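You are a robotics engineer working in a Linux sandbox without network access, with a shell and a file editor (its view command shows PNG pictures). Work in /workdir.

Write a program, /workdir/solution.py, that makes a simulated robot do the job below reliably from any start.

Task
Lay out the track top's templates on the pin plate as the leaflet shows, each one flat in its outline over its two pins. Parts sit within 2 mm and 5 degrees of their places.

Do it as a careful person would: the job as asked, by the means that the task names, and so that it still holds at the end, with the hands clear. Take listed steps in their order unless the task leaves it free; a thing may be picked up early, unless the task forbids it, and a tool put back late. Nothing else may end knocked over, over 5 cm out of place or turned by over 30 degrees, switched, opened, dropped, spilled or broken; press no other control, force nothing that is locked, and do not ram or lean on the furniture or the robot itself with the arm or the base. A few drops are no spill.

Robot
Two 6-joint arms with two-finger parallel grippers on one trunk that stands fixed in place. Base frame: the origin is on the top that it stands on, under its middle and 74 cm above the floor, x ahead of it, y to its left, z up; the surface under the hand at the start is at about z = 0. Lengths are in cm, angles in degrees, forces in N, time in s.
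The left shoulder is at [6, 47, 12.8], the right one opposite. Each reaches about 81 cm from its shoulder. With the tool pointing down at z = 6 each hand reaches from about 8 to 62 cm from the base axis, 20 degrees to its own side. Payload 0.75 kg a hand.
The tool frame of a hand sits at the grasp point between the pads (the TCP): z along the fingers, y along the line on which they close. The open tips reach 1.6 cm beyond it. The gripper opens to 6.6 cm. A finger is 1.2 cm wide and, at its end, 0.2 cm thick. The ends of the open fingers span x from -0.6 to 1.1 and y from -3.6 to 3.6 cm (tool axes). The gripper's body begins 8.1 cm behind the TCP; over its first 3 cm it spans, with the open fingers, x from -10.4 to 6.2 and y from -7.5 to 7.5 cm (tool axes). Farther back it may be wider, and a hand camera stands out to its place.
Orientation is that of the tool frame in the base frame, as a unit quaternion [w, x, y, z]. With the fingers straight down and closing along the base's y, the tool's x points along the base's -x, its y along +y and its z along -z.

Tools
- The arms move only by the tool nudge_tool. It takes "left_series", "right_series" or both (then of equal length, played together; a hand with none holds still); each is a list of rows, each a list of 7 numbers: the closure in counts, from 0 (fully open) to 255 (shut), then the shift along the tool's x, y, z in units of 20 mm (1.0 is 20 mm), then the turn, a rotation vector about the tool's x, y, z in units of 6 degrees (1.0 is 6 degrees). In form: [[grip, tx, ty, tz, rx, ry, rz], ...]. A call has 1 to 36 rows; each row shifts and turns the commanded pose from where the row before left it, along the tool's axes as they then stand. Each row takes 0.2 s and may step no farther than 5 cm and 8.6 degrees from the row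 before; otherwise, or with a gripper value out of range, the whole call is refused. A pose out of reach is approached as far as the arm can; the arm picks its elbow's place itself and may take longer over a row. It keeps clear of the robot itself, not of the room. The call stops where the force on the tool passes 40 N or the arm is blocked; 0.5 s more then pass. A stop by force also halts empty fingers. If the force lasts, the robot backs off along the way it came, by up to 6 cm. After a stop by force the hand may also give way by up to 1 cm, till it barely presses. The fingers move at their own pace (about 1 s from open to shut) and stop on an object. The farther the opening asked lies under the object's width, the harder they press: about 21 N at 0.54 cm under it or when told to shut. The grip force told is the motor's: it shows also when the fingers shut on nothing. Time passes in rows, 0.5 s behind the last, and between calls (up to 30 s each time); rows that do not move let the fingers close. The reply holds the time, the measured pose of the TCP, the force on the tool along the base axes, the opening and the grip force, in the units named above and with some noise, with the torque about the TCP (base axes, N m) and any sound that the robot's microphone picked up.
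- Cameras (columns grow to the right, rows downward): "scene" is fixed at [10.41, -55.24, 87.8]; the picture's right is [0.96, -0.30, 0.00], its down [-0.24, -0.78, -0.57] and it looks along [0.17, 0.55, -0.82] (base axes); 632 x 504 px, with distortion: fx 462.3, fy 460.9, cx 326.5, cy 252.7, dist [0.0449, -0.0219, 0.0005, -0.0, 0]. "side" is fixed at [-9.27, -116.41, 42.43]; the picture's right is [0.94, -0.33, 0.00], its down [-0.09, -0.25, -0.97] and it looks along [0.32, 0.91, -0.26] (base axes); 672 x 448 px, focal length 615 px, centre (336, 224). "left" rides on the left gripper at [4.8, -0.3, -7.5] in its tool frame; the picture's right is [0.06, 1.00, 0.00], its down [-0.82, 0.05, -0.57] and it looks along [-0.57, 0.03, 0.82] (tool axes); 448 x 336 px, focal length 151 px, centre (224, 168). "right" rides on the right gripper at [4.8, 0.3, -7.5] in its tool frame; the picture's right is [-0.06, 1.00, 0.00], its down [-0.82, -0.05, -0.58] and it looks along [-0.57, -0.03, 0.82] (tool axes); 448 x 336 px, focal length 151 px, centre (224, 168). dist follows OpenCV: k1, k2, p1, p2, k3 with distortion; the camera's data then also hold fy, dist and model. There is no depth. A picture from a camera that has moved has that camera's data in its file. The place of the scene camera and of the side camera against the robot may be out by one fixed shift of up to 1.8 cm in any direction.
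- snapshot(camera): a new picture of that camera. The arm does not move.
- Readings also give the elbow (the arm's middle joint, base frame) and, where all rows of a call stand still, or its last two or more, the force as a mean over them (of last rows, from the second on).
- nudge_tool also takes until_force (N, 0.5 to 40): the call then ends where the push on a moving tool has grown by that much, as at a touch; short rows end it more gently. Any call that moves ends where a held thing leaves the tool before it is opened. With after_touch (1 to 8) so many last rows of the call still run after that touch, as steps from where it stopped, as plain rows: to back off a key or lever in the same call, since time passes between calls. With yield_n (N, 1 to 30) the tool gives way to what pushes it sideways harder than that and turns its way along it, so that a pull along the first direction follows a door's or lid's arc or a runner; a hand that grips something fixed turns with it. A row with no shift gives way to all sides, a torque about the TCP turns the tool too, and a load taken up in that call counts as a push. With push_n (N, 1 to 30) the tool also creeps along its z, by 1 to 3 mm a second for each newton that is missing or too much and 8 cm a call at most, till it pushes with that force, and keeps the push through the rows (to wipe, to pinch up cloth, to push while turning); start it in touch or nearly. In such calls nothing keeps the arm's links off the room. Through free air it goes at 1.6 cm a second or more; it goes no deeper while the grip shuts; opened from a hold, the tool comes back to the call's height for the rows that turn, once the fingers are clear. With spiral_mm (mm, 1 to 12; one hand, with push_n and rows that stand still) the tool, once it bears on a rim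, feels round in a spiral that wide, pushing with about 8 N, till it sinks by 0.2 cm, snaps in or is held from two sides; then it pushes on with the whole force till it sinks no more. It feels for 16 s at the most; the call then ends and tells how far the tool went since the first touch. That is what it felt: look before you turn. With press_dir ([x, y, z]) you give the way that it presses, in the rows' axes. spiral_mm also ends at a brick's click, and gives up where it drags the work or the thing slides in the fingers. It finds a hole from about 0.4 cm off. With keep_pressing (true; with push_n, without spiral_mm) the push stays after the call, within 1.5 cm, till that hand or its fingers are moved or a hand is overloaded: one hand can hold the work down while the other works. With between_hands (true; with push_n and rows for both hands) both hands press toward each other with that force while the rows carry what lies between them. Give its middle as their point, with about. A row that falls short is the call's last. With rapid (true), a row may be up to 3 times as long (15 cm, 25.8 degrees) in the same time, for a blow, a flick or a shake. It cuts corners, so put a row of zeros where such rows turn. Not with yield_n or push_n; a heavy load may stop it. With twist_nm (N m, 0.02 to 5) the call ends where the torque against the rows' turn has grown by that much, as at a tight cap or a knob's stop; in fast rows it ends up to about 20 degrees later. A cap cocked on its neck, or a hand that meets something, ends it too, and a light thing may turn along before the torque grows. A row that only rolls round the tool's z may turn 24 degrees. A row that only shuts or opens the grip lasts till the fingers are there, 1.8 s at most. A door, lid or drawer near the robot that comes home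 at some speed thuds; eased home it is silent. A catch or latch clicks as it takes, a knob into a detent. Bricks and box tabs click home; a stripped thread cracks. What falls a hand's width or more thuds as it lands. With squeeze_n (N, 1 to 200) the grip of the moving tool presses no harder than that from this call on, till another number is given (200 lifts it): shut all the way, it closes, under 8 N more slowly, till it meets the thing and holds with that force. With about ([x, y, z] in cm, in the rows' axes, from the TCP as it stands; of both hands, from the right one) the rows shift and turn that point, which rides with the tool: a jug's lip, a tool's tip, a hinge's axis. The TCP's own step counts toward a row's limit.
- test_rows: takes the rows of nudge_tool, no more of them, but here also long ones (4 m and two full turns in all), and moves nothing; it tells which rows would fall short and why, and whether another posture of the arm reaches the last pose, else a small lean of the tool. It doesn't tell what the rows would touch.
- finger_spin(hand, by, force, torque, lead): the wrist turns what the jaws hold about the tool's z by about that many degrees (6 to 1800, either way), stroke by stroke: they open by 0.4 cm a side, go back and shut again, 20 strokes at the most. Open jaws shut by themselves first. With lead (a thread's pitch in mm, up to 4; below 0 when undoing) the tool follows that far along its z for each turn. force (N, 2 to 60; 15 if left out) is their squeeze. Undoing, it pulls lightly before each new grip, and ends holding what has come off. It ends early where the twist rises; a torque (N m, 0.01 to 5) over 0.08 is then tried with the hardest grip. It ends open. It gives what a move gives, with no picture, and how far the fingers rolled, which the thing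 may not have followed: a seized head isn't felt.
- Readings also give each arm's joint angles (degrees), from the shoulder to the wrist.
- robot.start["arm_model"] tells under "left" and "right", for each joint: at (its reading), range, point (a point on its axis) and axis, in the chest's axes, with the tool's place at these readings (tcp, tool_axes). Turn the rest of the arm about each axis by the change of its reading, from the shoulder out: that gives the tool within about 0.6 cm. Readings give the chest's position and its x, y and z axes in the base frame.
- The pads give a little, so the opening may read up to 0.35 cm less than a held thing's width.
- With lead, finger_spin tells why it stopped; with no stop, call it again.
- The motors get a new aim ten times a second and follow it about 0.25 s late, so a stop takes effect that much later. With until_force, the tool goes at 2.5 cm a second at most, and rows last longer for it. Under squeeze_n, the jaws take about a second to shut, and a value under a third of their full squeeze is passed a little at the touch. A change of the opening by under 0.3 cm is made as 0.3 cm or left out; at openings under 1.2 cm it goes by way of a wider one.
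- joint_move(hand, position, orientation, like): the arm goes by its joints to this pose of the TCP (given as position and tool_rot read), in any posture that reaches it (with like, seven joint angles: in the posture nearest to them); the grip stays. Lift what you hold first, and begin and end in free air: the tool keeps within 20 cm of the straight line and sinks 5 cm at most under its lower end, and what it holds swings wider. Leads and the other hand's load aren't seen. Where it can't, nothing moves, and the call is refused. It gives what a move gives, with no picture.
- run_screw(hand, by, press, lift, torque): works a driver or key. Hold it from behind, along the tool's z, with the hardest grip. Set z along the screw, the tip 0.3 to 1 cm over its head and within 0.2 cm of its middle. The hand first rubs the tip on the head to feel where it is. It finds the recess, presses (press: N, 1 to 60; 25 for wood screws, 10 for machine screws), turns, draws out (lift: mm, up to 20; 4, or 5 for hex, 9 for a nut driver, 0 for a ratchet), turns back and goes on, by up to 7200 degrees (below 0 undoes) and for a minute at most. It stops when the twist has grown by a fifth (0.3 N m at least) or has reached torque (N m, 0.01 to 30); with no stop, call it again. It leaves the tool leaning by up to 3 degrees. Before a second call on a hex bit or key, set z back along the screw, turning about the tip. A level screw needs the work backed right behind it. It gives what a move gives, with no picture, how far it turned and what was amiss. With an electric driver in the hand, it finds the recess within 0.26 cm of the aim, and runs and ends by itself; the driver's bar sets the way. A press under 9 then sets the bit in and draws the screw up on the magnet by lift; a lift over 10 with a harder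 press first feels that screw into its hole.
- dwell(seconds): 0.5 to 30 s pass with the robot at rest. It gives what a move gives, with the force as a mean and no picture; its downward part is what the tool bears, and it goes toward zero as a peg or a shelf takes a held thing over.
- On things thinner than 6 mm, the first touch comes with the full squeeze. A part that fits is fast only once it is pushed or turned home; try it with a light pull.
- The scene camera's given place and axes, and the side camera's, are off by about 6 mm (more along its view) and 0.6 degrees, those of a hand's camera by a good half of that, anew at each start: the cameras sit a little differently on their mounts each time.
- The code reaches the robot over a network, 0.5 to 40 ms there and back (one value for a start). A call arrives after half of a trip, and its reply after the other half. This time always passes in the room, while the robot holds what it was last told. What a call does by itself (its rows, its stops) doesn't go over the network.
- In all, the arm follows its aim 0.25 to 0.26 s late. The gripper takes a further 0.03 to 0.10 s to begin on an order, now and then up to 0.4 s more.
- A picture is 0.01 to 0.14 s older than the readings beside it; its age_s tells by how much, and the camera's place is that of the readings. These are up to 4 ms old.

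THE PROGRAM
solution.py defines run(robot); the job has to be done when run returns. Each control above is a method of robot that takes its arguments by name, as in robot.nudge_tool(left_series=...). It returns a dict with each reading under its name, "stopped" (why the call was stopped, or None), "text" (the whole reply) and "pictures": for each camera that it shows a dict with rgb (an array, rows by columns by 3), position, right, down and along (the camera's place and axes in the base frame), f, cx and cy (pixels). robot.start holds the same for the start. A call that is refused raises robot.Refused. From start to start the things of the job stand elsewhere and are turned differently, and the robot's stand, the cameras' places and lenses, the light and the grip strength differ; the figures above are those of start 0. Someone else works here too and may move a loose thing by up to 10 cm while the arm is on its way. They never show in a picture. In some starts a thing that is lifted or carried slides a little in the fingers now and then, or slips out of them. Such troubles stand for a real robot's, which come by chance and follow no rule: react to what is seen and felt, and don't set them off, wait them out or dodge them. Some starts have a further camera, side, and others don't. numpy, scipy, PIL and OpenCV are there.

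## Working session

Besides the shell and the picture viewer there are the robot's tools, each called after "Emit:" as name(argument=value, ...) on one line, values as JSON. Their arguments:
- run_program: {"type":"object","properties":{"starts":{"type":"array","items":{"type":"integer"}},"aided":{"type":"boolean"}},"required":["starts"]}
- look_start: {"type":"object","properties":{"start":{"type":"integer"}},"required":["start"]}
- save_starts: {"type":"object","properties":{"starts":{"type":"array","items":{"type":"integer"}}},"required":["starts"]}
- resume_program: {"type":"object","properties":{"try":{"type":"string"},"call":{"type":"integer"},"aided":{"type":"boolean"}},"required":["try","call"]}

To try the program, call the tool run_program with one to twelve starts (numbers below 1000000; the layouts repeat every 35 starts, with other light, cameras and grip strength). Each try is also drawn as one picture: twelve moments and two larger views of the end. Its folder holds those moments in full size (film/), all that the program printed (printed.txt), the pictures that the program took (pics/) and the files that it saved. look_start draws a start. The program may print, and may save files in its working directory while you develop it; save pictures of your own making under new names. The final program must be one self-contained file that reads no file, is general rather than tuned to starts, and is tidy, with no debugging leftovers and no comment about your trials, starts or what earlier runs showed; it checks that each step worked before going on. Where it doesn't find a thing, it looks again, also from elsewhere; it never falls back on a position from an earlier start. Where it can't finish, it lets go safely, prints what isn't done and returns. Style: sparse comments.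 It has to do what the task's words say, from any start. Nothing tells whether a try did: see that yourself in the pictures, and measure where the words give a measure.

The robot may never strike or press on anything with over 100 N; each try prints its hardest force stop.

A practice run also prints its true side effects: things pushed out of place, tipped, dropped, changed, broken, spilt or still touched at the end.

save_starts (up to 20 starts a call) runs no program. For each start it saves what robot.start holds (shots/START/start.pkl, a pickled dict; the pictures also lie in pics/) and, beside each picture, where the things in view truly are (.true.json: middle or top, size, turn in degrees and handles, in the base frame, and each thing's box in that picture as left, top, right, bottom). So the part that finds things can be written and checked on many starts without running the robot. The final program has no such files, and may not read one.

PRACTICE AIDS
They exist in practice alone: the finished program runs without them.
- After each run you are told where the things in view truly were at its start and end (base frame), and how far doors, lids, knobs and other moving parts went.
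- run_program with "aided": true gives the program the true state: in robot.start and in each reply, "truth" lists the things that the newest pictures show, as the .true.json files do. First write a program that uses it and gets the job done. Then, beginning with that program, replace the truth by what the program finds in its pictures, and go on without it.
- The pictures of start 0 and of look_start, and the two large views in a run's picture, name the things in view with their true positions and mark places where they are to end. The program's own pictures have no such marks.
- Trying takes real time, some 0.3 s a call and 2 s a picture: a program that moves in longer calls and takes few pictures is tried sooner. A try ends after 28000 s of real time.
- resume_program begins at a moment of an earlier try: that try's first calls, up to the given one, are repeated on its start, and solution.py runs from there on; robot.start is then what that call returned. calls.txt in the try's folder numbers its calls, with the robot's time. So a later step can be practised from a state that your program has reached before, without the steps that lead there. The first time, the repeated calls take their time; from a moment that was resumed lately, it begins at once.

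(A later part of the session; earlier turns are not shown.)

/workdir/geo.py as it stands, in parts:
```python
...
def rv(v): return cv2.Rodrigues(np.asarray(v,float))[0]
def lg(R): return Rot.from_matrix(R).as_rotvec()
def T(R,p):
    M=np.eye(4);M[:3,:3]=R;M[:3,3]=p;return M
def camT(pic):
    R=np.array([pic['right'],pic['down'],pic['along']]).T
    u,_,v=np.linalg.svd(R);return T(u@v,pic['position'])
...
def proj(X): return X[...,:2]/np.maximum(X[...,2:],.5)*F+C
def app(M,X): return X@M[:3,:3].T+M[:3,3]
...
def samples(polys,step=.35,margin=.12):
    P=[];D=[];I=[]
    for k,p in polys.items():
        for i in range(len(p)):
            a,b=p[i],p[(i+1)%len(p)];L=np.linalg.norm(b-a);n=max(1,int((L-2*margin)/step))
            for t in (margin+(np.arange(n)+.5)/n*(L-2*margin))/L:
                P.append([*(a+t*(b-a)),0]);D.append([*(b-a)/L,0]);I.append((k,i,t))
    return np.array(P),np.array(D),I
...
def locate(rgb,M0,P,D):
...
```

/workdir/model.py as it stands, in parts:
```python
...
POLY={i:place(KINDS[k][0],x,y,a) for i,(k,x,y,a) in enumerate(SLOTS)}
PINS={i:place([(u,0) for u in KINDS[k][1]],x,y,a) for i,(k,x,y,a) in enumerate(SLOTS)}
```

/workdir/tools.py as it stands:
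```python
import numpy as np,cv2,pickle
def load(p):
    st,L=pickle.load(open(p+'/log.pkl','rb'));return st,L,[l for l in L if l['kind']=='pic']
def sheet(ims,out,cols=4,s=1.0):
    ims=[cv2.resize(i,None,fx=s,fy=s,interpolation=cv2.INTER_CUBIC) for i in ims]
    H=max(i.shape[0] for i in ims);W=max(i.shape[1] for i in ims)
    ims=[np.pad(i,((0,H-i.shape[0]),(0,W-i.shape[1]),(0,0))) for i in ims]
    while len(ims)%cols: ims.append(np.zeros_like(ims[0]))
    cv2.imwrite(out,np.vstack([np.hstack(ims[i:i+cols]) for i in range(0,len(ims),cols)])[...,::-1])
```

View /workdir/v/a.png

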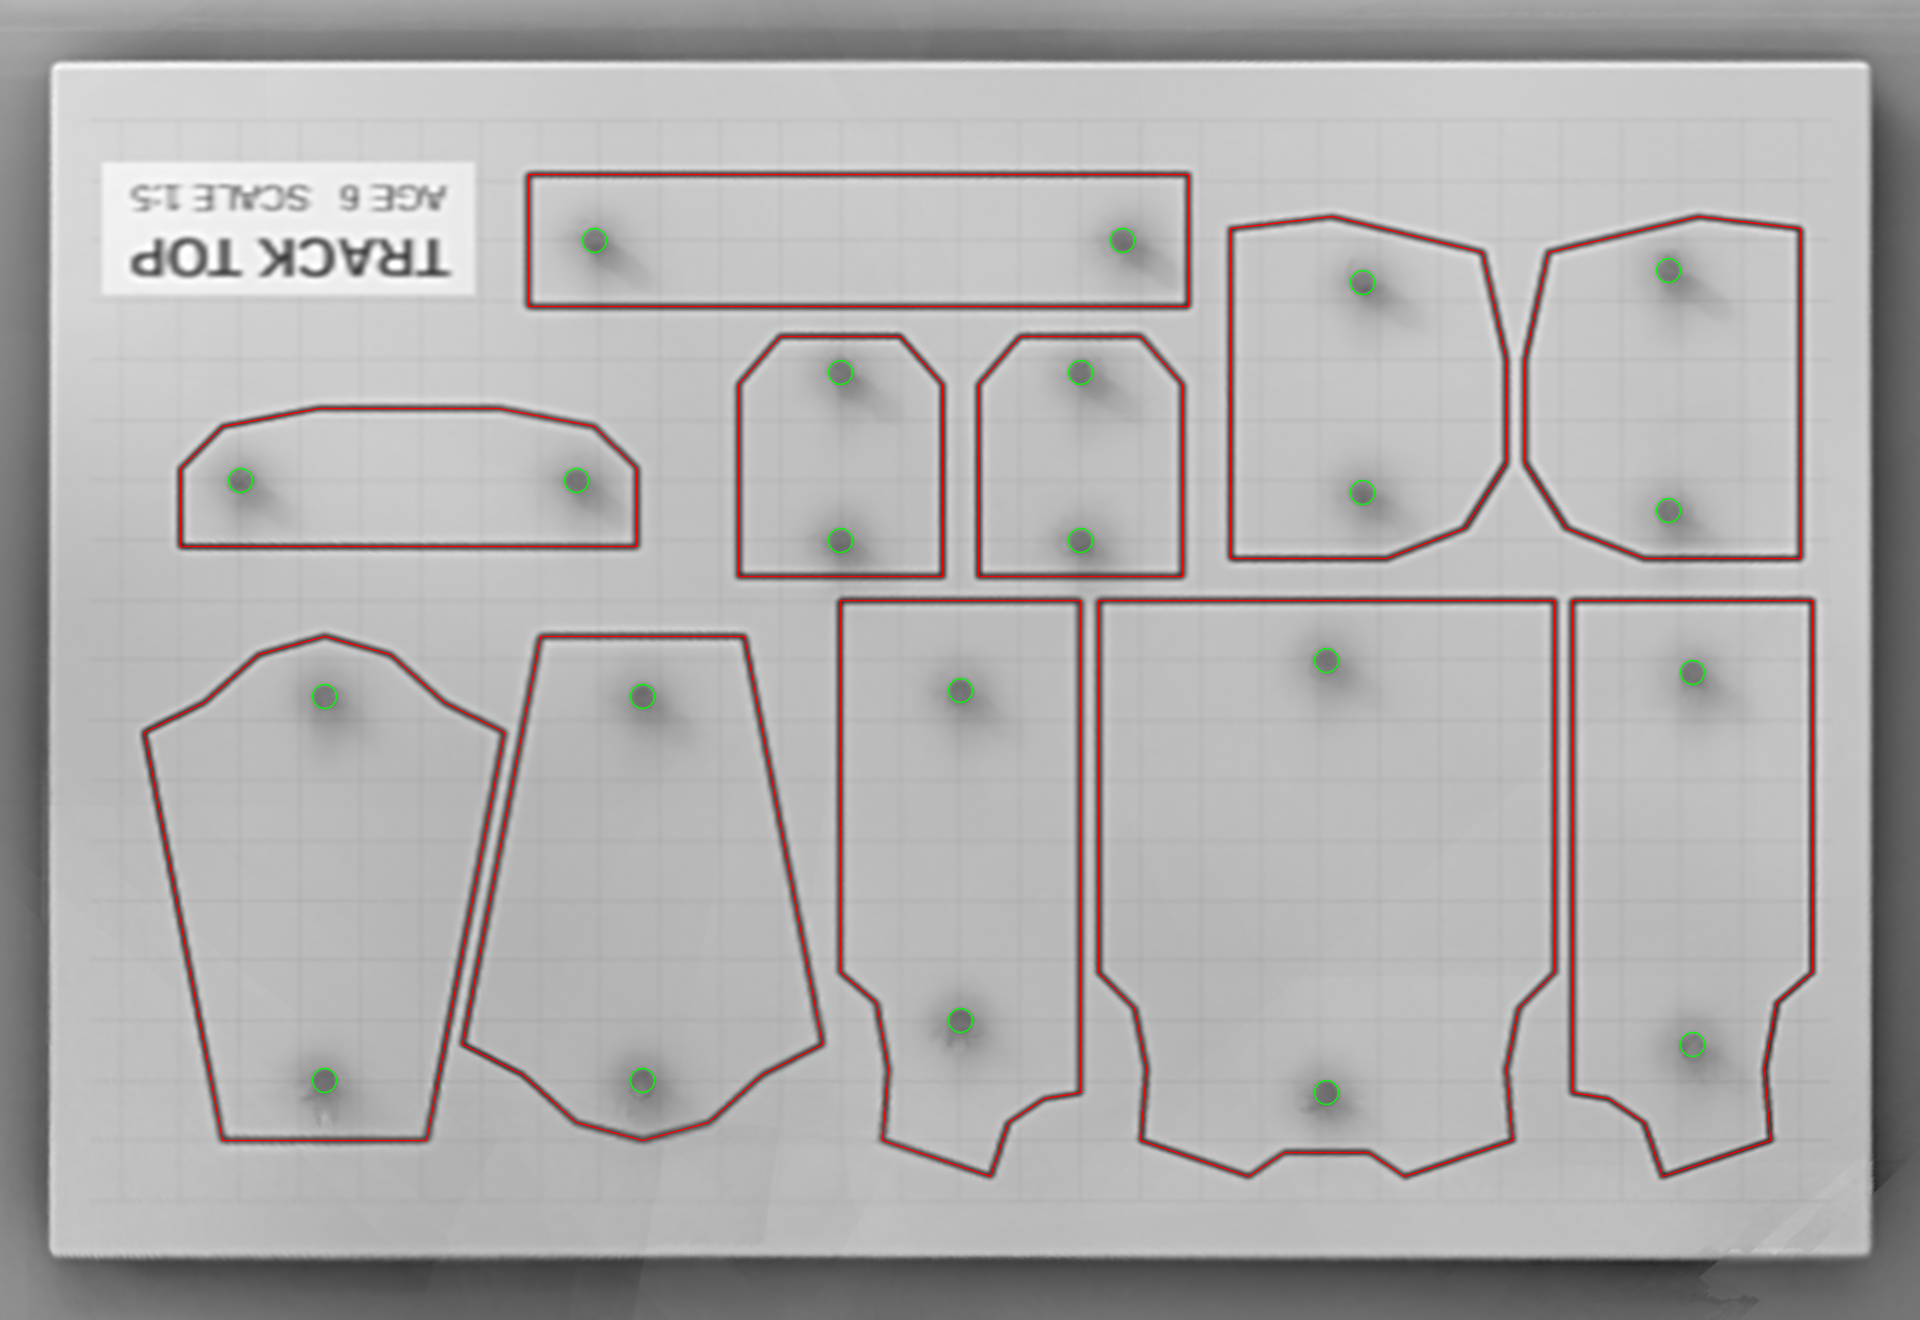

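```bash
cd /workdir; cat > kin.py <<'E'
from geo import *
from tools import *
np.set_printoptions(precision=2,suppress=True,linewidth=170)
out=pickle.load(open('reg2.pkl','rb'))
def screws(am,q):
    M=np.eye(4);S=[]
    for i in range(7):
        a=np.array(am['axis'][i]);p=np.array(am['point'][i])+[0,0,12.8]
        if not a.any(): continue
        a/=np.linalg.norm(a)
        S.append((M[:3,:3]@a,app(M,p)))
        R=rv(a*np.radians(q[i]-am['at'][i]));M=M@T(R,p-R@p)
    return S,M@T(np.array(am['tool_axes']).T,np.array(am['tcp'])+[0,0,12.8])
for s in (0,9,5):
  st=load(f'runs/004_start{s}')[0]
  for h in('left','right'):
    A=[];b=[];fk=[];ct=[]
    for o in out:
        p=o['p']
        if o['s']!=s or p['h']!=h or o['n']<200: continue
        Cm=camT(p['pic']);Ct=T(np.eye(3),[31,.5,1.9])@np.linalg.inv(o['M'])
        q=p['r'][h+'_joint angles'];S,Mt=screws(st['arm_model'][h],q)
        fk.append(Mt[:3,3]-p['r'][h+'_position'])
        qq=p['r'][h+'_tool_rot'];Tt=T(Rot.from_quat([*qq[1:],qq[0]]).as_matrix(),p['r'][h+'_position'])
        ct.append(np.linalg.inv(Tt)@Cm)
        c=Cm[:3,3];Rc=Cm[:3,:3]
        cols=[np.r_[a,np.cross(a,c-pt)*np.pi/180] for a,pt in S]
        cols+=[np.r_[Rc[:,i],0,0,0] for i in range(3)]+[np.r_[0,0,0,Rc[:,i]] for i in range(3)]
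        cols+=[np.r_[0,0,0,np.eye(3)[i]] for i in range(3)]
        A.append(np.array(cols).T);b.append(np.r_[np.degrees(lg(Ct[:3,:3]@Rc.T)),Ct[:3,3]-c])
    A=np.array(A);b=np.array(b);w=np.array([1/.1]*3+[1/.03]*3)
    for name,pri in(('plate free',[2]*6+[.4]*3+[.3]*3+[1,1,1]),('plate z',[2]*6+[.4]*3+[.3]*3+[.01,.01,1]),('plate fixed',[2]*6+[.4]*3+[.3]*3+[.01]*3)):
        Aw=(A*w[None,:,None]).reshape(-1,A.shape[2]);x=np.linalg.solve(Aw.T@Aw+np.diag(1/np.array(pri)**2),Aw.T@(b*w).ravel())
        print(s,h,name,x,'res',(b-A@x).std(0))
    ct=np.array(ct);print('  fk',np.mean(fk,0),np.std(fk,0),'cam',ct[:,:3,3].mean(0),ct[:,:3,3].std(0),np.round(ct[:,:3,:3].mean(0).T*1000).ravel())
E
python3 kin.py; cat > chk.py <<'E'
from geo import *
from model import POLY
P3,D3,I=samples(POLY)
import json
for s in range(35):
    st=pickle.load(open(f'shots/{s}/start.pkl','rb'))
    pl=[t for t in json.load(open(f'shots/{s}/pics/000_right.true.json'))['things'] if t['name']=='pin plate'][0]['centre']
    o=[]
    for h in('left','right'):
        pic=st['pictures'][h];Cm=camT(pic);W=T(np.eye(3),pl)
        M,n,e=locate(pic['rgb'],np.linalg.inv(Cm)@W,P3,D3);Ct=W@np.linalg.inv(M)
        o+=[n,round(e,2),np.round(Ct[:3,3]-Cm[:3,3],1),np.round(np.degrees(lg(Ct[:3,:3]@Cm[:3,:3].T)),1)]
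    print(s,*o)
E
python3 chk.py
```

```text
0 left plate free [-0.42 -0.3   0.33  1.66  1.53 -0.81 -0.06  0.08  0.08  0.04 -0.   -0.34  0.73  0.16 -0.17] res [0.04 0.03 0.03 0.01 0.01 0.02]
0 left plate z [-1.27  0.17 -0.25  1.64  1.63 -1.58 -0.07  0.08  0.17  0.04 -0.13 -0.18  0.04 -0.    0.12] res [0.11 0.06 0.04 0.04 0.07 0.03]
0 left plate fixed [-1.27  0.13 -0.32  1.64  1.74 -1.58 -0.07  0.08  0.17  0.03 -0.1  -0.22  0.04 -0.    0.  ] res [0.11 0.06 0.04 0.04 0.07 0.03]
  fk [-0.   -0.   -0.01] [0.03 0.02 0.03] cam [ 4.79 -0.29 -7.45] [0.02 0.02 0.02] [  60.  998.    0. -816.   49. -575. -574.   34.  818.]
0 right plate free [-0.29 -0.19  0.18  1.28  1.14  2.21 -0.26  0.38  0.41 -0.14  0.18 -0.38  0.51 -0.19 -0.16] res [0.05 0.03 0.02 0.01 0.02 0.01]
0 right plate z [-0.92  0.   -0.09  1.25  1.25  1.64 -0.27  0.39  0.36 -0.14  0.15 -0.36  0.02 -0.01 -0.12] res [0.09 0.05 0.02 0.04 0.05 0.01]
0 right plate fixed [-0.92  0.04 -0.02  1.26  1.13  1.63 -0.27  0.39  0.36 -0.14  0.13 -0.32  0.02 -0.01 -0.  ] res [0.09 0.05 0.02 0.04 0.05 0.02]
  fk [0.   0.01 0.01] [0.03 0.02 0.03] cam [ 4.79  0.3  -7.45] [0.02 0.03 0.01] [ -60.  998.    1. -817.  -49. -575. -574.  -35.  818.]
9 left plate free [-0.33  0.13 -0.21  1.07  0.18  1.02 -0.01 -0.04 -0.1   0.08 -0.11 -0.19 -0.02  0.12 -0.21] res [0.02 0.04 0.02 0.02 0.01 0.01]
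9 left plate z [-0.37 -0.08  0.05  1.07  0.13  0.98 -0.01 -0.04 -0.1   0.09 -0.12 -0.17 -0.    0.01 -0.22] res [0.02 0.04 0.02 0.02 0.01 0.02]
9 left plate fixed [-0.38  0.    0.18  1.07 -0.08  0.97 -0.01 -0.04 -0.09  0.09 -0.17 -0.09 -0.01  0.01 -0.  ] res [0.02 0.04 0.03 0.02 0.02 0.02]
  fk [ 0.01 -0.01  0.  ] [0.02 0.02 0.03] cam [ 4.79 -0.3  -7.45] [0.02 0.02 0.02] [  59.  998.    0. -817.   49. -575. -574.   34.  818.]
9 right plate free [-0.28 -0.31  0.18  1.14  0.47 -2.43 -0.05  0.39  0.18 -0.18 -0.02 -0.29  0.26 -0.11 -0.19] res [0.04 0.04 0.03 0.02 0.01 0.02]
9 right plate z [-0.6  -0.24  0.07  1.12  0.52 -2.71 -0.06  0.41  0.15 -0.18 -0.04 -0.28  0.01 -0.   -0.17] res [0.07 0.05 0.03 0.03 0.02 0.02]
9 right plate fixed [-0.61 -0.18  0.17  1.13  0.36 -2.72 -0.06  0.4   0.15 -0.18 -0.07 -0.22  0.01 -0.01 -0.  ] res [0.07 0.05 0.03 0.03 0.02 0.03]
  fk [ 0.01 -0.01 -0.  ] [0.02 0.03 0.03] cam [ 4.8   0.28 -7.45] [0.03 0.02 0.01] [ -61.  998.    0. -817.  -50. -575. -574.  -35.  818.]
5 left plate free [ 0.44  0.1   0.04 -1.5  -0.69 -1.64 -0.14 -0.03  0.05  0.08  0.08 -0.11 -0.23 -0.14 -0.17] res [0.02 0.03 0.02 0.01 0.01 0.01]
5 left plate z [ 0.75  0.09  0.03 -1.49 -0.68 -1.34 -0.13 -0.04  0.03  0.08  0.13 -0.19 -0.01 -0.01 -0.27] res [0.05 0.04 0.02 0.02 0.02 0.01]
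5 left plate fixed [ 0.75  0.19  0.2  -1.48 -0.94 -1.35 -0.13 -0.04  0.03  0.08  0.07 -0.1  -0.01 -0.01 -0.  ] res [0.05 0.04 0.03 0.02 0.02 0.02]
  fk [-0. -0.  0.] [0.03 0.02 0.03] cam [ 4.8  -0.29 -7.45] [0.02 0.02 0.02] [  59.  998.    0. -817.   48. -575. -574.   34.  818.]
5 right plate free [ 0.92  0.36  0.04 -3.43 -2.91 -2.32 -0.22 -0.25 -0.33  0.16  0.01 -0.45 -1.06  0.35 -0.2 ] res [0.05 0.04 0.04 0.02 0.02 0.03]
5 right plate z [ 2.2  -0.08  0.64 -3.37 -3.1  -1.11 -0.22 -0.26 -0.29  0.14  0.07 -0.51 -0.05  0.01 -0.34] res [0.15 0.09 0.04 0.08 0.09 0.04]
5 right plate fixed [ 2.19  0.05  0.82 -3.36 -3.4  -1.13 -0.23 -0.26 -0.29  0.14 -0.01 -0.39 -0.06  0.01 -0.01] res [0.15 0.08 0.07 0.08 0.09 0.03]
  fk [-0. -0.  0.] [0.03 0.02 0.03] cam [ 4.79  0.28 -7.45] [0.03 0.02 0.02] [ -61.  998.   -0. -817.  -50. -575. -574.  -35.  818.]
0 530 0.12 [0.2 0.6 0.4] [ 0.3  2.3 -0.5] 511 0.07 [ 0.2 -0.4  0.5] [ 0.3  1.4 -2.4]
1 545 0.08 [ 0.  -0.5 -0.4] [-0.1 -1.4  1.5] 505 0.07 [-0.5  0.7 -0.4] [ 0.9 -1.9  0.3]
2 339 0.07 [0.7 0.3 0.4] [3.1 0.9 2.2] 536 0.07 [-0.3  0.2  0. ] [2.9 0.2 3. ]
3 536 0.11 [-0.9 -0.4  1. ] [-2.7  1.5  0. ] 494 0.09 [-0.   0.4 -0. ] [ 2.5  1.1 -0.5]
4 567 0.06 [ 0.1  0.1 -0.7] [ 1.7 -1.2 -3.4] 468 0.07 [-0.1 -0.5  0.1] [0.1 0.6 4.6]
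5 110 0.15 [-0. -0. -0.] [ 1.3 -1.3 -2.1] 500 0.11 [-1.1  0.9 -0.5] [ 0.4 -4.5  2.6]
6 542 0.09 [ 0.3 -0.1 -0.3] [ 2.5 -0.2  3.2] 536 0.12 [-0.6  0.2  0.1] [-1.9 -1.4  2. ]
7 500 0.11 [ 0.7  0.2 -0.4] [-2.   2.8  0.1] 497 0.06 [ 0.3 -0.4  0. ] [2.5 2.  2.6]
8 216 0.11 [0.7 0.9 0.1] [ 0.5  3.8 -0.9] 477 0.09 [ 0.  -0.3 -0.2] [-1.8 -0.2  0.4]
9 530 0.12 [-0.1  0.1  0. ] [-0.5  1.   1.1] 541 0.1 [-0.1 -0.7  0.2] [1.1 1.1 2.2]
10 506 0.1 [ 0.6  0.7 -0.1] [-2.   2.8 -4.5] 496 0.07 [-0.   0.   0.1] [ 1.9  0.3 -2.1]
11 503 0.11 [ 0.4 -0.2 -1.1] [ 0.1 -0.7  3.7] 256 0.07 [ 0.1  0.1 -0.3] [ 1.7  0.  -0.5]
12 325 0.06 [-0.4 -0.4 -0. ] [ 3.9 -4.8 -1.6] 465 0.06 [-0.3 -0.6  0.1] [1.8 1.  2.2]
13 384 0.06 [ 0.2 -0.3  0.3] [-1.  -1.6 -0.4] 509 0.08 [-0.4 -0.2 -0. ] [-0.2 -0.8  2.6]
14 491 0.12 [-0.   0.  -0.5] [-0.9 -0.5  0.1] 483 0.11 [ 0.7 -1.3  0. ] [-0.2  3.6  2. ]
15 544 0.09 [-0.1  0.  -0.1] [ 2.1 -0.2  1. ] 366 0.07 [-0.5  0.5 -0.5] [-1.2 -2.4 -1.3]
16 545 0.12 [-0.3  0.2 -0. ] [-3.4  0.4 -2.3] 451 0.06 [ 0.2  0.6 -0.4] [-1.2 -2.5 -0.4]
17 512 0.12 [-0.4  0.4  0.6] [-0.   0.8 -1.2] 555 0.07 [-0.5 -0.5  0.6] [ 5.2  2.4 -0.4]
18 513 0.1 [ 0.5  0.6 -0.3] [-2.6  2.9 -0.2] 545 0.1 [ 0.5 -0.9  0.2] [1.5 3.6 1.7]
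19 485 0.11 [ 0.5  0.  -0.7] [ 3.6 -0.7 -1.9] 547 0.1 [-0.  -0.2  0. ] [-0.7 -0.3  0.4]
20 348 0.09 [-0.5 -0.5 -0.5] [ 2.2 -2.2  0.5] 446 0.06 [ 0.3  0.8 -0.8] [-2.7 -4.2 -1.4]
21 398 0.06 [-0.9 -0.5  0.4] [-0.1 -1.1  1.4] 557 0.1 [-0.2 -0.6  0.6] [ 1.2  2.7 -0.4]
22 494 0.09 [-0.1 -0.2 -0.5] [ 1.3 -2.1  0.6] 507 0.08 [-0.5 -0.1  0.2] [ 2.   1.1 -2.7]
23 287 0.1 [-0.   0.3 -0.2] [-1.1  0.2  1.4] 543 0.08 [-0.5  0.7 -0.5] [-0.1 -2.   0. ]
24 387 0.13 [0.1 0.3 0. ] [-2.1  1.6  0.3] 315 0.05 [ 0.2  0.2 -0.7] [-1.4 -2.1  1.5]
25 343 0.09 [-0.3 -0.1 -1. ] [-3.6 -0.2  4.8] 531 0.08 [ 0.5 -0.7  0.6] [0.7 1.8 1.3]
26 519 0.16 [ 0.1 -0.  -0. ] [-0.5 -0.8 -3. ] 274 0.06 [-0.9  1.1  0.8] [-0.3 -1.8 -5. ]
27 463 0.11 [ 0.3  0.4 -0.3] [-1.2  1.8 -0.1] 504 0.09 [-0.7 -0.1  0.2] [ 1.5 -1.1  0.4]
28 371 0.08 [-0.4 -0.1 -0.3] [ 0.8 -2.3 -1.5] 494 0.12 [ 0.  -0.5  0.6] [0.8 0.8 2.1]
29 509 0.08 [ 0.4  0.3 -0.6] [ 1.2 -0.2  0.3] 437 0.06 [-0.2  0.3  0.1] [-1.4 -0.7 -1.1]
30 469 0.1 [0.5 1.2 0.4] [-0.9  4.2 -2.2] 552 0.07 [-0.4 -0.1 -0.1] [3.4 1.1 0.8]
31 228 0.1 [-0.5 -0.1 -0.4] [-1.1 -0.2  1.7] 295 0.07 [ 0.2 -0.   0.4] [ 3.1  2.2 -2.3]
32 93 0.09 [ 0.2  0.  -0.3] [ 1.5  0.  -0.8] 475 0.08 [ 0.3 -0.3 -0.7] [-0.6  1.  -0.1]
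33 466 0.08 [0.6 1.2 0.4] [ 1.9  4.  -4.6] 534 0.11 [ 0.  -0.5 -0.1] [0.4 1.3 4.5]
34 421 0.08 [-0.   0.1  0.2] [ 0.3 -0.1 -0. ] 541 0.09 [-0.2  0.1 -0. ] [ 3.1  1.7 -1.2]
```

```bash
cd /workdir; cat > kin2.py <<'E'
from geo import *
from tools import *
np.set_printoptions(precision=2,suppress=True,linewidth=200)
out=pickle.load(open('reg2.pkl','rb'))
def screws(am,q):
    M=np.eye(4);S=[]
    for i in range(7):
        a=np.array(am['axis'][i]);p=np.array(am['point'][i])+[0,0,12.8]
        if not a.any(): continue
        a/=np.linalg.norm(a)
        S.append((M[:3,:3]@a,app(M,p)))
        R=rv(a*np.radians(q[i]-am['at'][i]));M=M@T(R,p-R@p)
    return S,M@T(np.array(am['tool_axes']).T,np.array(am['tcp'])+[0,0,12.8])
for s in (0,9,5):
  st=load(f'runs/004_start{s}')[0]
  for h in('left','right'):
    A=[];b=[]
    for o in out:
        p=o['p']
        if o['s']!=s or p['h']!=h or o['n']<200: continue
        Cm=camT(p['pic']);Ct=T(np.eye(3),[31,.5,2.1])@np.linalg.inv(o['M'])
        q=p['r'][h+'_joint angles'];S,Mt=screws(st['arm_model'][h],q)
        c=Cm[:3,3];Rc=Cm[:3,:3]
        cols=[np.r_[a,np.cross(a,c-pt)*np.pi/180] for a,pt in S]
        cols+=[np.r_[Rc[:,i],0,0,0] for i in range(3)]+[np.r_[0,0,0,Mt[:3,i]] for i in range(3)]
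        cols+=[np.r_[0,0,0,np.eye(3)[i]] for i in range(3)]
        tg=S[1][0];rad=np.cross(tg,[0,0,1])
        cols+=[np.r_[0,0,0,rad],np.r_[0,0,0,tg]]
        A.append(np.array(cols).T);b.append(np.r_[np.degrees(lg(Ct[:3,:3]@Rc.T)),Ct[:3,3]-c])
    A=np.array(A);b=np.array(b);w=np.array([1/.05]*3+[1/.02]*3)
    for name,pri in(('all ',[2]*6+[.4]*3+[.3]*3+[1,1,1,1,1]),('waist',[2]*6+[.4]*3+[.3]*3+[.001,.001,.001,1,1]),('base',[2]*6+[.4]*3+[.3]*3+[1,1,.001,.001,.001])):
        Aw=(A*w[None,:,None]).reshape(-1,A.shape[2]);x=np.linalg.solve(Aw.T@Aw+np.diag(1/np.array(pri)**2),Aw.T@(b*w).ravel())
        print(s,h,name,x,'res',(b-A@x).std(0)*10)
E
python3 kin2.py
```

```text
0 left all  [-0.38 -0.3   0.35  1.66  1.51 -0.78 -0.06  0.08  0.07  0.2   0.03 -0.29  0.73  0.15  0.02  0.    0.04] res [0.38 0.29 0.31 0.15 0.12 0.18]
0 left waist [-0.47 -0.3   0.23  1.66  1.63 -0.76 -0.06  0.02  0.16  0.21  0.03 -0.26  0.    0.    0.    0.23  0.67] res [0.43 0.3  0.37 0.22 0.67 0.18]
0 left base [-0.4  -0.31  0.33  1.66  1.54 -0.8  -0.06  0.08  0.07  0.2   0.03 -0.3   0.75  0.16  0.    0.    0.  ] res [0.39 0.29 0.32 0.15 0.12 0.18]
0 right all  [-0.29 -0.17  0.15  1.28  1.16  2.2  -0.26  0.37  0.41  0.08 -0.14 -0.43  0.56 -0.15  0.02 -0.07  0.02] res [0.52 0.33 0.19 0.12 0.17 0.09]
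0 right waist [-0.31 -0.12  0.05  1.28  1.2   2.22 -0.26  0.39  0.39  0.07 -0.13 -0.44  0.   -0.   -0.    0.06 -0.52] res [0.52 0.32 0.19 0.19 0.51 0.1 ]
0 right base [-0.28 -0.2   0.17  1.28  1.18  2.21 -0.26  0.38  0.41  0.08 -0.14 -0.43  0.52 -0.19  0.   -0.    0.  ] res [0.52 0.33 0.19 0.13 0.17 0.1 ]
9 left all  [-0.38  0.12 -0.21  1.07  0.19  0.98 -0.01 -0.04 -0.09  0.2   0.07 -0.08 -0.    0.14 -0.01  0.01 -0.07] res [0.19 0.35 0.18 0.16 0.1  0.15]
9 left waist [-0.38  0.14 -0.22  1.07  0.17  0.97 -0.01 -0.04 -0.1   0.2   0.07 -0.09 -0.    0.   -0.   -0.12  0.  ] res [0.19 0.36 0.18 0.2  0.1  0.15]
9 left base [-0.34  0.13 -0.22  1.07  0.18  1.02 -0.01 -0.04 -0.1   0.2   0.07 -0.08 -0.03  0.12 -0.    0.   -0.  ] res [0.2  0.35 0.18 0.16 0.11 0.15]
9 right all  [-0.18 -0.32  0.18  1.14  0.48 -2.31 -0.05  0.4   0.17  0.19 -0.17 -0.25  0.19 -0.07 -0.02 -0.   -0.16] res [0.38 0.41 0.32 0.17 0.13 0.23]
9 right waist [-0.19 -0.29  0.16  1.14  0.47 -2.29 -0.05  0.42  0.15  0.19 -0.17 -0.24  0.   -0.   -0.    0.02 -0.35] res [0.38 0.41 0.32 0.19 0.2  0.24]
9 right base [-0.26 -0.32  0.19  1.14  0.47 -2.4  -0.05  0.4   0.18  0.19 -0.17 -0.23  0.27 -0.12  0.    0.   -0.  ] res [0.42 0.42 0.31 0.17 0.14 0.24]
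5 left all  [ 0.39  0.12  0.   -1.5  -0.68 -1.67 -0.14 -0.04  0.06  0.01  0.08 -0.14 -0.19 -0.15  0.02 -0.04 -0.06] res [0.22 0.32 0.21 0.12 0.1  0.14]
5 left waist [ 0.42  0.1   0.02 -1.5  -0.68 -1.65 -0.14 -0.03  0.05  0.01  0.08 -0.15 -0.   -0.    0.   -0.   -0.28] res [0.22 0.33 0.21 0.19 0.2  0.14]
5 left base [ 0.43  0.09  0.02 -1.5  -0.67 -1.64 -0.14 -0.04  0.06  0.01  0.08 -0.15 -0.23 -0.14  0.   -0.   -0.  ] res [0.23 0.33 0.21 0.12 0.11 0.14]
5 right all  [ 0.89  0.37  0.   -3.43 -2.89 -2.34 -0.21 -0.25 -0.34  0.24  0.18 -0.38 -1.    0.36 -0.01 -0.05  0.07] res [0.53 0.44 0.37 0.14 0.16 0.28]
5 right waist [ 0.95  0.28  0.14 -3.43 -2.94 -2.31 -0.21 -0.26 -0.32  0.25  0.17 -0.36 -0.    0.    0.   -0.19  1.06] res [0.53 0.44 0.39 0.38 0.86 0.29]
5 right base [ 0.92  0.36  0.03 -3.43 -2.9  -2.32 -0.22 -0.25 -0.34  0.24  0.18 -0.37 -1.06  0.35 -0.   -0.    0.  ] res [0.53 0.44 0.37 0.15 0.17 0.28]
```

```bash
cd /workdir; cat > trk.py <<'E'
from geo import *
from tools import *
from scipy.optimize import least_squares
np.set_printoptions(precision=2,suppress=True,linewidth=200)
def fk(am,q):
    M=np.eye(4)
    for j,i in enumerate((0,1,3,4,5,6)):
        a=np.array(am['axis'][i]);p=np.array(am['point'][i])+[0,0,12.8];a/=np.linalg.norm(a)
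        R=rv(a*np.radians(q[j]-am['at'][i]));M=M@T(R,p-R@p)
    return M@T(np.array(am['tool_axes']).T,np.array(am['tcp'])+[0,0,12.8])
def ik(am,p,R,q0):
    def f(q):
        M=fk(am,q);return np.r_[M[:3,3]-p,20*lg(M[:3,:3]@R.T)]
    return least_squares(f,q0).x
if __name__=='__main__':
  for s in (0,):
    st,L,P=load(f'runs/004_start{s}')
    last={}
    for l in L:
        if l['kind']!='go':continue
        h=l['h'];r=l['r'];q=np.array(r[h+'_joint angles'])[[0,1,3,4,5,6]]
        qc=ik(st['arm_model'][h],l['cp'],l['cR'],q)
        if h=='left':print(h,np.array(r[h+'_position'])-l['cp'],'q-qc',q-qc,'move',np.round(qc-last.get(h,qc)),r[h+'_force'])
        last[h]=qc
E
python3 trk.py
```

```text
left [ 0.05 -0.09 -0.02] q-qc [ 0.06  0.34 -0.23  0.08  0.05  0.21] move [0. 0. 0. 0. 0. 0.] [2.8, -1.9, 2.2]
left [-0.01 -0.05 -0.08] q-qc [ 0.06  0.24 -0.03  0.08  0.05  0.21] move [-0.  0. -0. -0. -0.  0.] [3.3, -1.4, 2.0]
left [0.15 0.26 0.03] q-qc [-0.2  -0.4   0.46 -0.21 -0.29 -0.41] move [ 31.  48. -31.  10. -10.  28.] [-3.1, 5.0, -0.2]
left [-0.15  0.16  0.17] q-qc [-0.04 -0.5   0.54  0.03 -0.09 -0.13] move [ -6.   7. -11.  -1.   5.  -5.] [-4.4, 5.4, -1.4]
left [-0.27  0.09  0.05] q-qc [ 0.03 -0.6   0.93  0.17 -0.39 -0.15] move [ -5.   8. -14.  -1.   6.  -4.] [-6.7, 6.3, -1.5]
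left [ 0.13  0.13 -1.24] q-qc [-0.06  1.69 -0.4  -0.4   0.27  0.19] move [16. -3.  6.  2. -5. 15.] [4.5, -7.0, 0.0]
left [-0.34  0.02  0.14] q-qc [ 0.33 -0.56  0.77 -0.08 -0.16  0.56] move [ -6.   7. -12.  -1.   6.  -5.] [-6.0, 7.7, -1.9]
left [0.09 0.12 0.05] q-qc [ 0.01 -0.1   0.05 -0.41  0.15  0.17] move [  9.   6. -11.   1.   3.   9.] [-4.3, 9.7, -2.0]
left [ 0.15  0.06 -1.6 ] q-qc [ 0.05  2.14 -0.71 -0.55  0.32  0.21] move [ 4. -5.  8.  0. -4.  3.] [4.7, -10.1, 0.5]
left [-0.12 -0.4  -1.07] q-qc [ 0.41  2.04 -1.18 -0.04  0.62  0.77] move [ -9. -18.  24. -11. -10.  -9.] [3.6, -6.5, 0.9]
left [-0.03 -0.23 -0.63] q-qc [ 0.17  1.45 -0.85  0.14  0.44  0.46] move [ -3.  -1.  12.  -1.  -3. -43.] [2.8, -5.7, -0.6]
left [-0.04  0.3  -0.04] q-qc [-0.2  -0.24  0.54  0.12  0.11 -0.02] move [ 2.  2. -8. -5. -8. 54.] [-3.5, 4.7, -1.8]
left [0.05 0.2  0.1 ] q-qc [-0.05 -0.3   0.3  -0.26 -0.02 -0.29] move [ 3.  3. -8.  4. 14. 51.] [-1.8, 1.7, -0.3]
left [ 0.09 -0.16 -0.09] q-qc [ 0.21  0.35 -0.38 -0.56 -0.06  0.06] move [ -1.  -1.   7.   7. -11.  37.] [2.0, -2.6, 1.5]
left [ 0.11 -0.31 -0.78] q-qc [ 0.29  1.44 -0.55 -0.29 -0.26  0.31] move [ -6. -15.  14.  -2.   1. -46.] [3.3, -5.2, -0.1]
left [ 0.1  -0.08 -0.65] q-qc [ 0.18  1.33 -0.45 -0.49  0.17  0.66] move [  9.  -2.   9.  -9.  -8. -38.] [2.8, -4.9, -0.7]
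left [-0.17  0.14  0.11] q-qc [ 0.32 -0.35  0.4  -0.5   0.13  0.46] move [ -7.   9. -17.   4.   5. -59.] [-4.2, 5.5, -1.9]
left [ 0.08 -0.23 -0.86] q-qc [ 0.25  1.61 -0.51 -0.44 -0.12  0.66] move [ 10.  -3.   6.  -3.   5. -39.] [2.8, -5.3, 0.0]
left [-0.27  0.23  0.03] q-qc [ 0.28 -0.58  0.9  -0.38 -0.15  0.5 ] move [ -9.   8.  -9.  -1.  -5. -58.] [-2.3, 5.7, 0.0]
left [-0.01 -0.12 -0.88] q-qc [ 0.23  1.67 -0.71 -0.48  0.39  0.55] move [ -2.  -6.  13.   4.  -9. -43.] [3.4, -5.4, -0.5]
left [ 0.04  0.22 -1.07] q-qc [-0.06  1.26  0.55 -0.18 -0.38 -0.06] move [10. -5. -0. -5. 14. 51.] [0.7, 0.2, -2.5]
left [0.07 0.17 0.06] q-qc [ 0.01 -0.38  0.51 -0.33 -0.27 -0.24] move [ 2.  5. -6.  1.  3. 52.] [-3.2, 5.5, -0.1]
left [-0.09  0.13  0.11] q-qc [ 0.13 -0.43  0.55 -0.32 -0.33 -0.02] move [-4.  5. -9.  3.  9. 44.] [-2.4, 5.4, -1.1]
left [-0.3   0.13  0.04] q-qc [ 0.23 -0.26  0.25 -0.06  0.51  0.07] move [ -5.   2.  -1.  -4. -15.  47.] [-3.6, 5.1, -1.6]
left [-0.08 -0.01 -1.05] q-qc [ 0.12  1.31  0.01 -0.08 -0.01 -0.3 ] move [-8. -2. -1. 10. 11. 39.] [0.8, -2.2, -1.9]
left [ 0.21  0.03 -0.75] q-qc [-0.09  1.37 -0.54 -0.39  0.16 -0.14] move [  7.  -8.  23.   4. -20.  43.] [3.7, -4.6, -0.6]
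left [0.02 0.17 0.  ] q-qc [-0.04 -0.31  0.44 -0.17 -0.2   0.44] move [  7.  12. -27. -12.  21. -28.] [-1.6, 4.5, 0.4]
left [ 0.01 -0.02 -1.  ] q-qc [ 0.18  1.58 -0.55 -0.44  0.16  0.51] move [ -1.  -2.  10.   5. -10. -53.] [2.4, -5.3, -0.6]
left [-0.18  0.13 -0.2 ] q-qc [ 0.13 -0.02  0.52 -0.09 -0.19  0.25] move [ -8.   1.  -6.   2.   7. -58.] [-3.7, 4.6, -0.3]
left [ 0.16  0.05 -1.03] q-qc [-0.1   1.58 -0.37 -0.18 -0.05  0.13] move [ 10.  -1.   5. -11.  -4. -37.] [2.2, -4.2, -1.3]
left [0.21 0.23 0.04] q-qc [-0.19 -0.36  0.59 -0.29 -0.34  0.17] move [  2.   7. -13.   4.   4. -49.] [-2.2, 7.0, -0.9]
left [ 0.02 -0.13 -1.02] q-qc [ 0.12  1.5  -0.43 -0.29  0.01  0.35] move [ -5.  -9.   9.   3.  -3. -46.] [3.1, -5.9, 0.9]
left [ 0.04 -0.11 -0.99] q-qc [ 0.03  1.6  -0.64 -0.04  0.19 -0.07] move [-8. -1.  6.  1. -8. 32.] [4.3, -5.9, 0.4]
left [ 0.08  0.35 -0.67] q-qc [-0.18  0.73  0.21 -0.35  0.19 -0.02] move [10.  1. -1.  2.  0. 59.] [-0.4, 3.7, -2.0]
left [-0.16 -0.03 -1.41] q-qc [ 0.24  1.59  0.41 -0.11 -0.44 -0.31] move [-7. -8. -0. -3. 10. 44.] [-1.0, 1.1, -3.2]
left [-0.06  0.02 -1.05] q-qc [ 0.14  1.29  0.21 -0.24 -0.12 -0.  ] move [ 0. -0.  0.  0. -0. 40.] [0.8, -2.2, -1.5]
left [-0.02  0.26  0.2 ] q-qc [-0.09 -0.44  0.29  0.03  0.26  0.33] move [  7.   3.  -1. -46. -17.  26.] [-1.4, 3.5, 0.1]
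left [ 0.28 -0.31 -0.81] q-qc [ 0.14  1.39 -0.49 -0.54 -0.52  0.5 ] move [ -7.  -3.   1.  46.  17. -26.] [3.9, -6.6, 0.7]
left [ 0.08 -0.24 -0.36] q-qc [ 0.31  1.   -0.3  -0.14 -0.23  0.37] move [ -8. -22.  34.  -0. -12.  -8.] [2.8, -4.0, 0.5]
left [-0.22  0.06  0.02] q-qc [ 0.23 -0.74  0.82 -0.09 -0.69  0.18] move [-5.  7. -3.  6.  2. -8.] [-4.0, 3.1, -1.5]
left [ 0.23 -0.11 -0.26] q-qc [-0.47  0.89 -0.4   0.36 -0.22 -0.7 ] move [  7.  -4.   9.  -6. -11.   9.] [3.2, -3.8, -0.1]
left [-0.11  0.17 -0.8 ] q-qc [-0.07  0.71  0.87  0.06 -0.9  -0.11] move [-0. -5. -6. -0. 10.  0.] [0.6, 1.0, -2.8]
left [ 0.26 -0.24 -0.04] q-qc [-0.05  0.39 -0.17  0.38 -0.85 -0.29] move [-28. -22.  20.  -0.   2. -28.] [4.6, -1.6, 0.8]
left [-0.26 -0.07 -0.21] q-qc [-0.01 -0.8   1.03  0.46 -0.91  0.03] move [-4. 10. -3.  3.  0. -5.] [-3.5, 0.8, -0.8]
left [ 0.26 -0.22 -0.01] q-qc [-0.54  0.83 -0.5   0.88 -0.37 -0.78] move [ 5. -8. 10. -3. -9.  6.] [4.6, -1.1, -0.6]
left [-0.28 -0.02 -0.57] q-qc [-0.54  0.35  0.97  0.78 -0.76 -0.68] move [-0. -5. -7. -0. 12.  0.] [0.5, -0.4, -2.8]
left [-0.13  0.16  0.09] q-qc [-0.31 -0.55  0.66  0.48 -0.25 -0.35] move [ 10.  58. -61.   0.   4.  10.] [-6.4, 3.9, -1.2]
left [-0.24 -0.01  0.07] q-qc [ 0.09 -0.53  0.76  0.17 -0.47  0.23] move [-2.  7. -8.  4.  7. -3.] [-6.8, 3.8, -1.6]
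left [ 0.05  0.04 -1.05] q-qc [-0.2   1.56 -0.37  0.27 -0.02 -0.44] move [  3.  -7.  15.  -4. -15.   4.] [7.0, -3.7, 0.5]
left [-0.15  0.1  -1.58] q-qc [-0.2   1.63  0.56  0.28 -0.42 -0.34] move [-0. -3. -5. -0.  8.  0.] [-0.6, 1.3, -1.7]
left [ 0.05 -0.13 -0.51] q-qc [-0.1   0.99 -0.03  0.49 -0.3  -0.35] move [-21. -24.  35.  -0. -11. -21.] [4.1, -1.0, 0.4]
left [-0.38 -0.1   0.  ] q-qc [-0.12 -0.71  0.95  0.77 -0.41 -0.5 ] move [-1.  8. -6.  2.  5. -2.] [-4.7, 0.4, -1.8]
left [ 0.01 -0.05 -0.38] q-qc [-0.33  0.9  -0.21  0.79  0.08 -0.57] move [  2.  -6.  12.  -2. -13.   2.] [5.3, -1.0, -0.7]
left [-0.34 -0.02 -0.95] q-qc [-0.23  0.99  0.89  0.69 -0.62 -0.47] move [-0. -4. -6. -0. 10.  0.] [-0.6, 0.5, -3.7]
left [-0.34  0.09  0.04] q-qc [-0.22 -0.7   0.89  0.59 -0.32 -0.36] move [  4.  15. -16.   0.   2.   4.] [-5.4, 1.3, -1.1]
left [-0.35 -0.09  0.1 ] q-qc [ 0.09 -0.74  0.87  0.37 -0.28 -0.09] move [-2.  8. -7.  2.  7. -2.] [-6.5, 1.6, -0.3]
left [-0.06  0.01 -0.66] q-qc [-0.26  1.24 -0.35  0.69  0.28 -0.71] move [  2.  -6.  13.  -2. -15.   3.] [5.4, -1.4, -0.3]
left [-0.3   0.05 -1.28] q-qc [-0.26  1.41  0.77  0.59 -0.42 -0.61] move [-0. -4. -5. -0.  9.  0.] [-1.0, 0.1, -2.3]
left [ 0.36 -0.16 -0.06] q-qc [-0.44  0.54 -0.33  0.48 -0.65 -0.49] move [  8. -35.  20.   0.  15.   8.] [3.5, -0.6, 1.8]
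```

```bash
cd /workdir; cat > pins.py <<'E'
from geo import *
from tools import *
from model import PINS
out=pickle.load(open('reg2.pkl','rb'))
S=60
aa,zz=np.meshgrid(np.arange(-40,41)/S,np.arange(80,-25,-1)/S)
ims=[];acc=0;n=0
for o in out:
    if o['n']<200: continue
    cam=np.linalg.inv(o['M'])[:3,3]
    for k in PINS:
        for p in PINS[k]:
            p=np.r_[p,0];d=p-cam;el=np.degrees(np.arctan2(-d[2],np.hypot(*d[:2])))
            X=app(o['M'],p);uv=proj(X)
            if X[2]<10 and el<50 and 10<uv[0]<438 and 10<uv[1]<130:
                s=np.cross(d,[0,0,1]);s/=np.linalg.norm(s)
                G=p+aa[...,None]*s+zz[...,None]*np.array([0,0,1])
                im=cv2.remap(o['p']['pic']['rgb'],*np.moveaxis(proj(app(o['M'],G)).astype(np.float32),2,0),cv2.INTER_CUBIC)
                acc=acc+im.astype(float);n+=1;ims.append(im)
print(n)
m=(acc/n).astype(np.uint8)
ims=[m]+ims[:23]
for im in ims:
    for z in(0,.4,.8,1.): im[int(80-z*S),:6]=255,0,0
sheet(ims,'v/a.png',8,2.5)
st,L,P=load('runs/004_start9')
ims=[]
for p in P:
    if 'template' in p['tag']: ims.append(p['pic']['rgb'][20:220,130:330])
sheet(ims[2::3],'v/b.png',4,2.4)
E
python3 pins.py
```

```text
8
```

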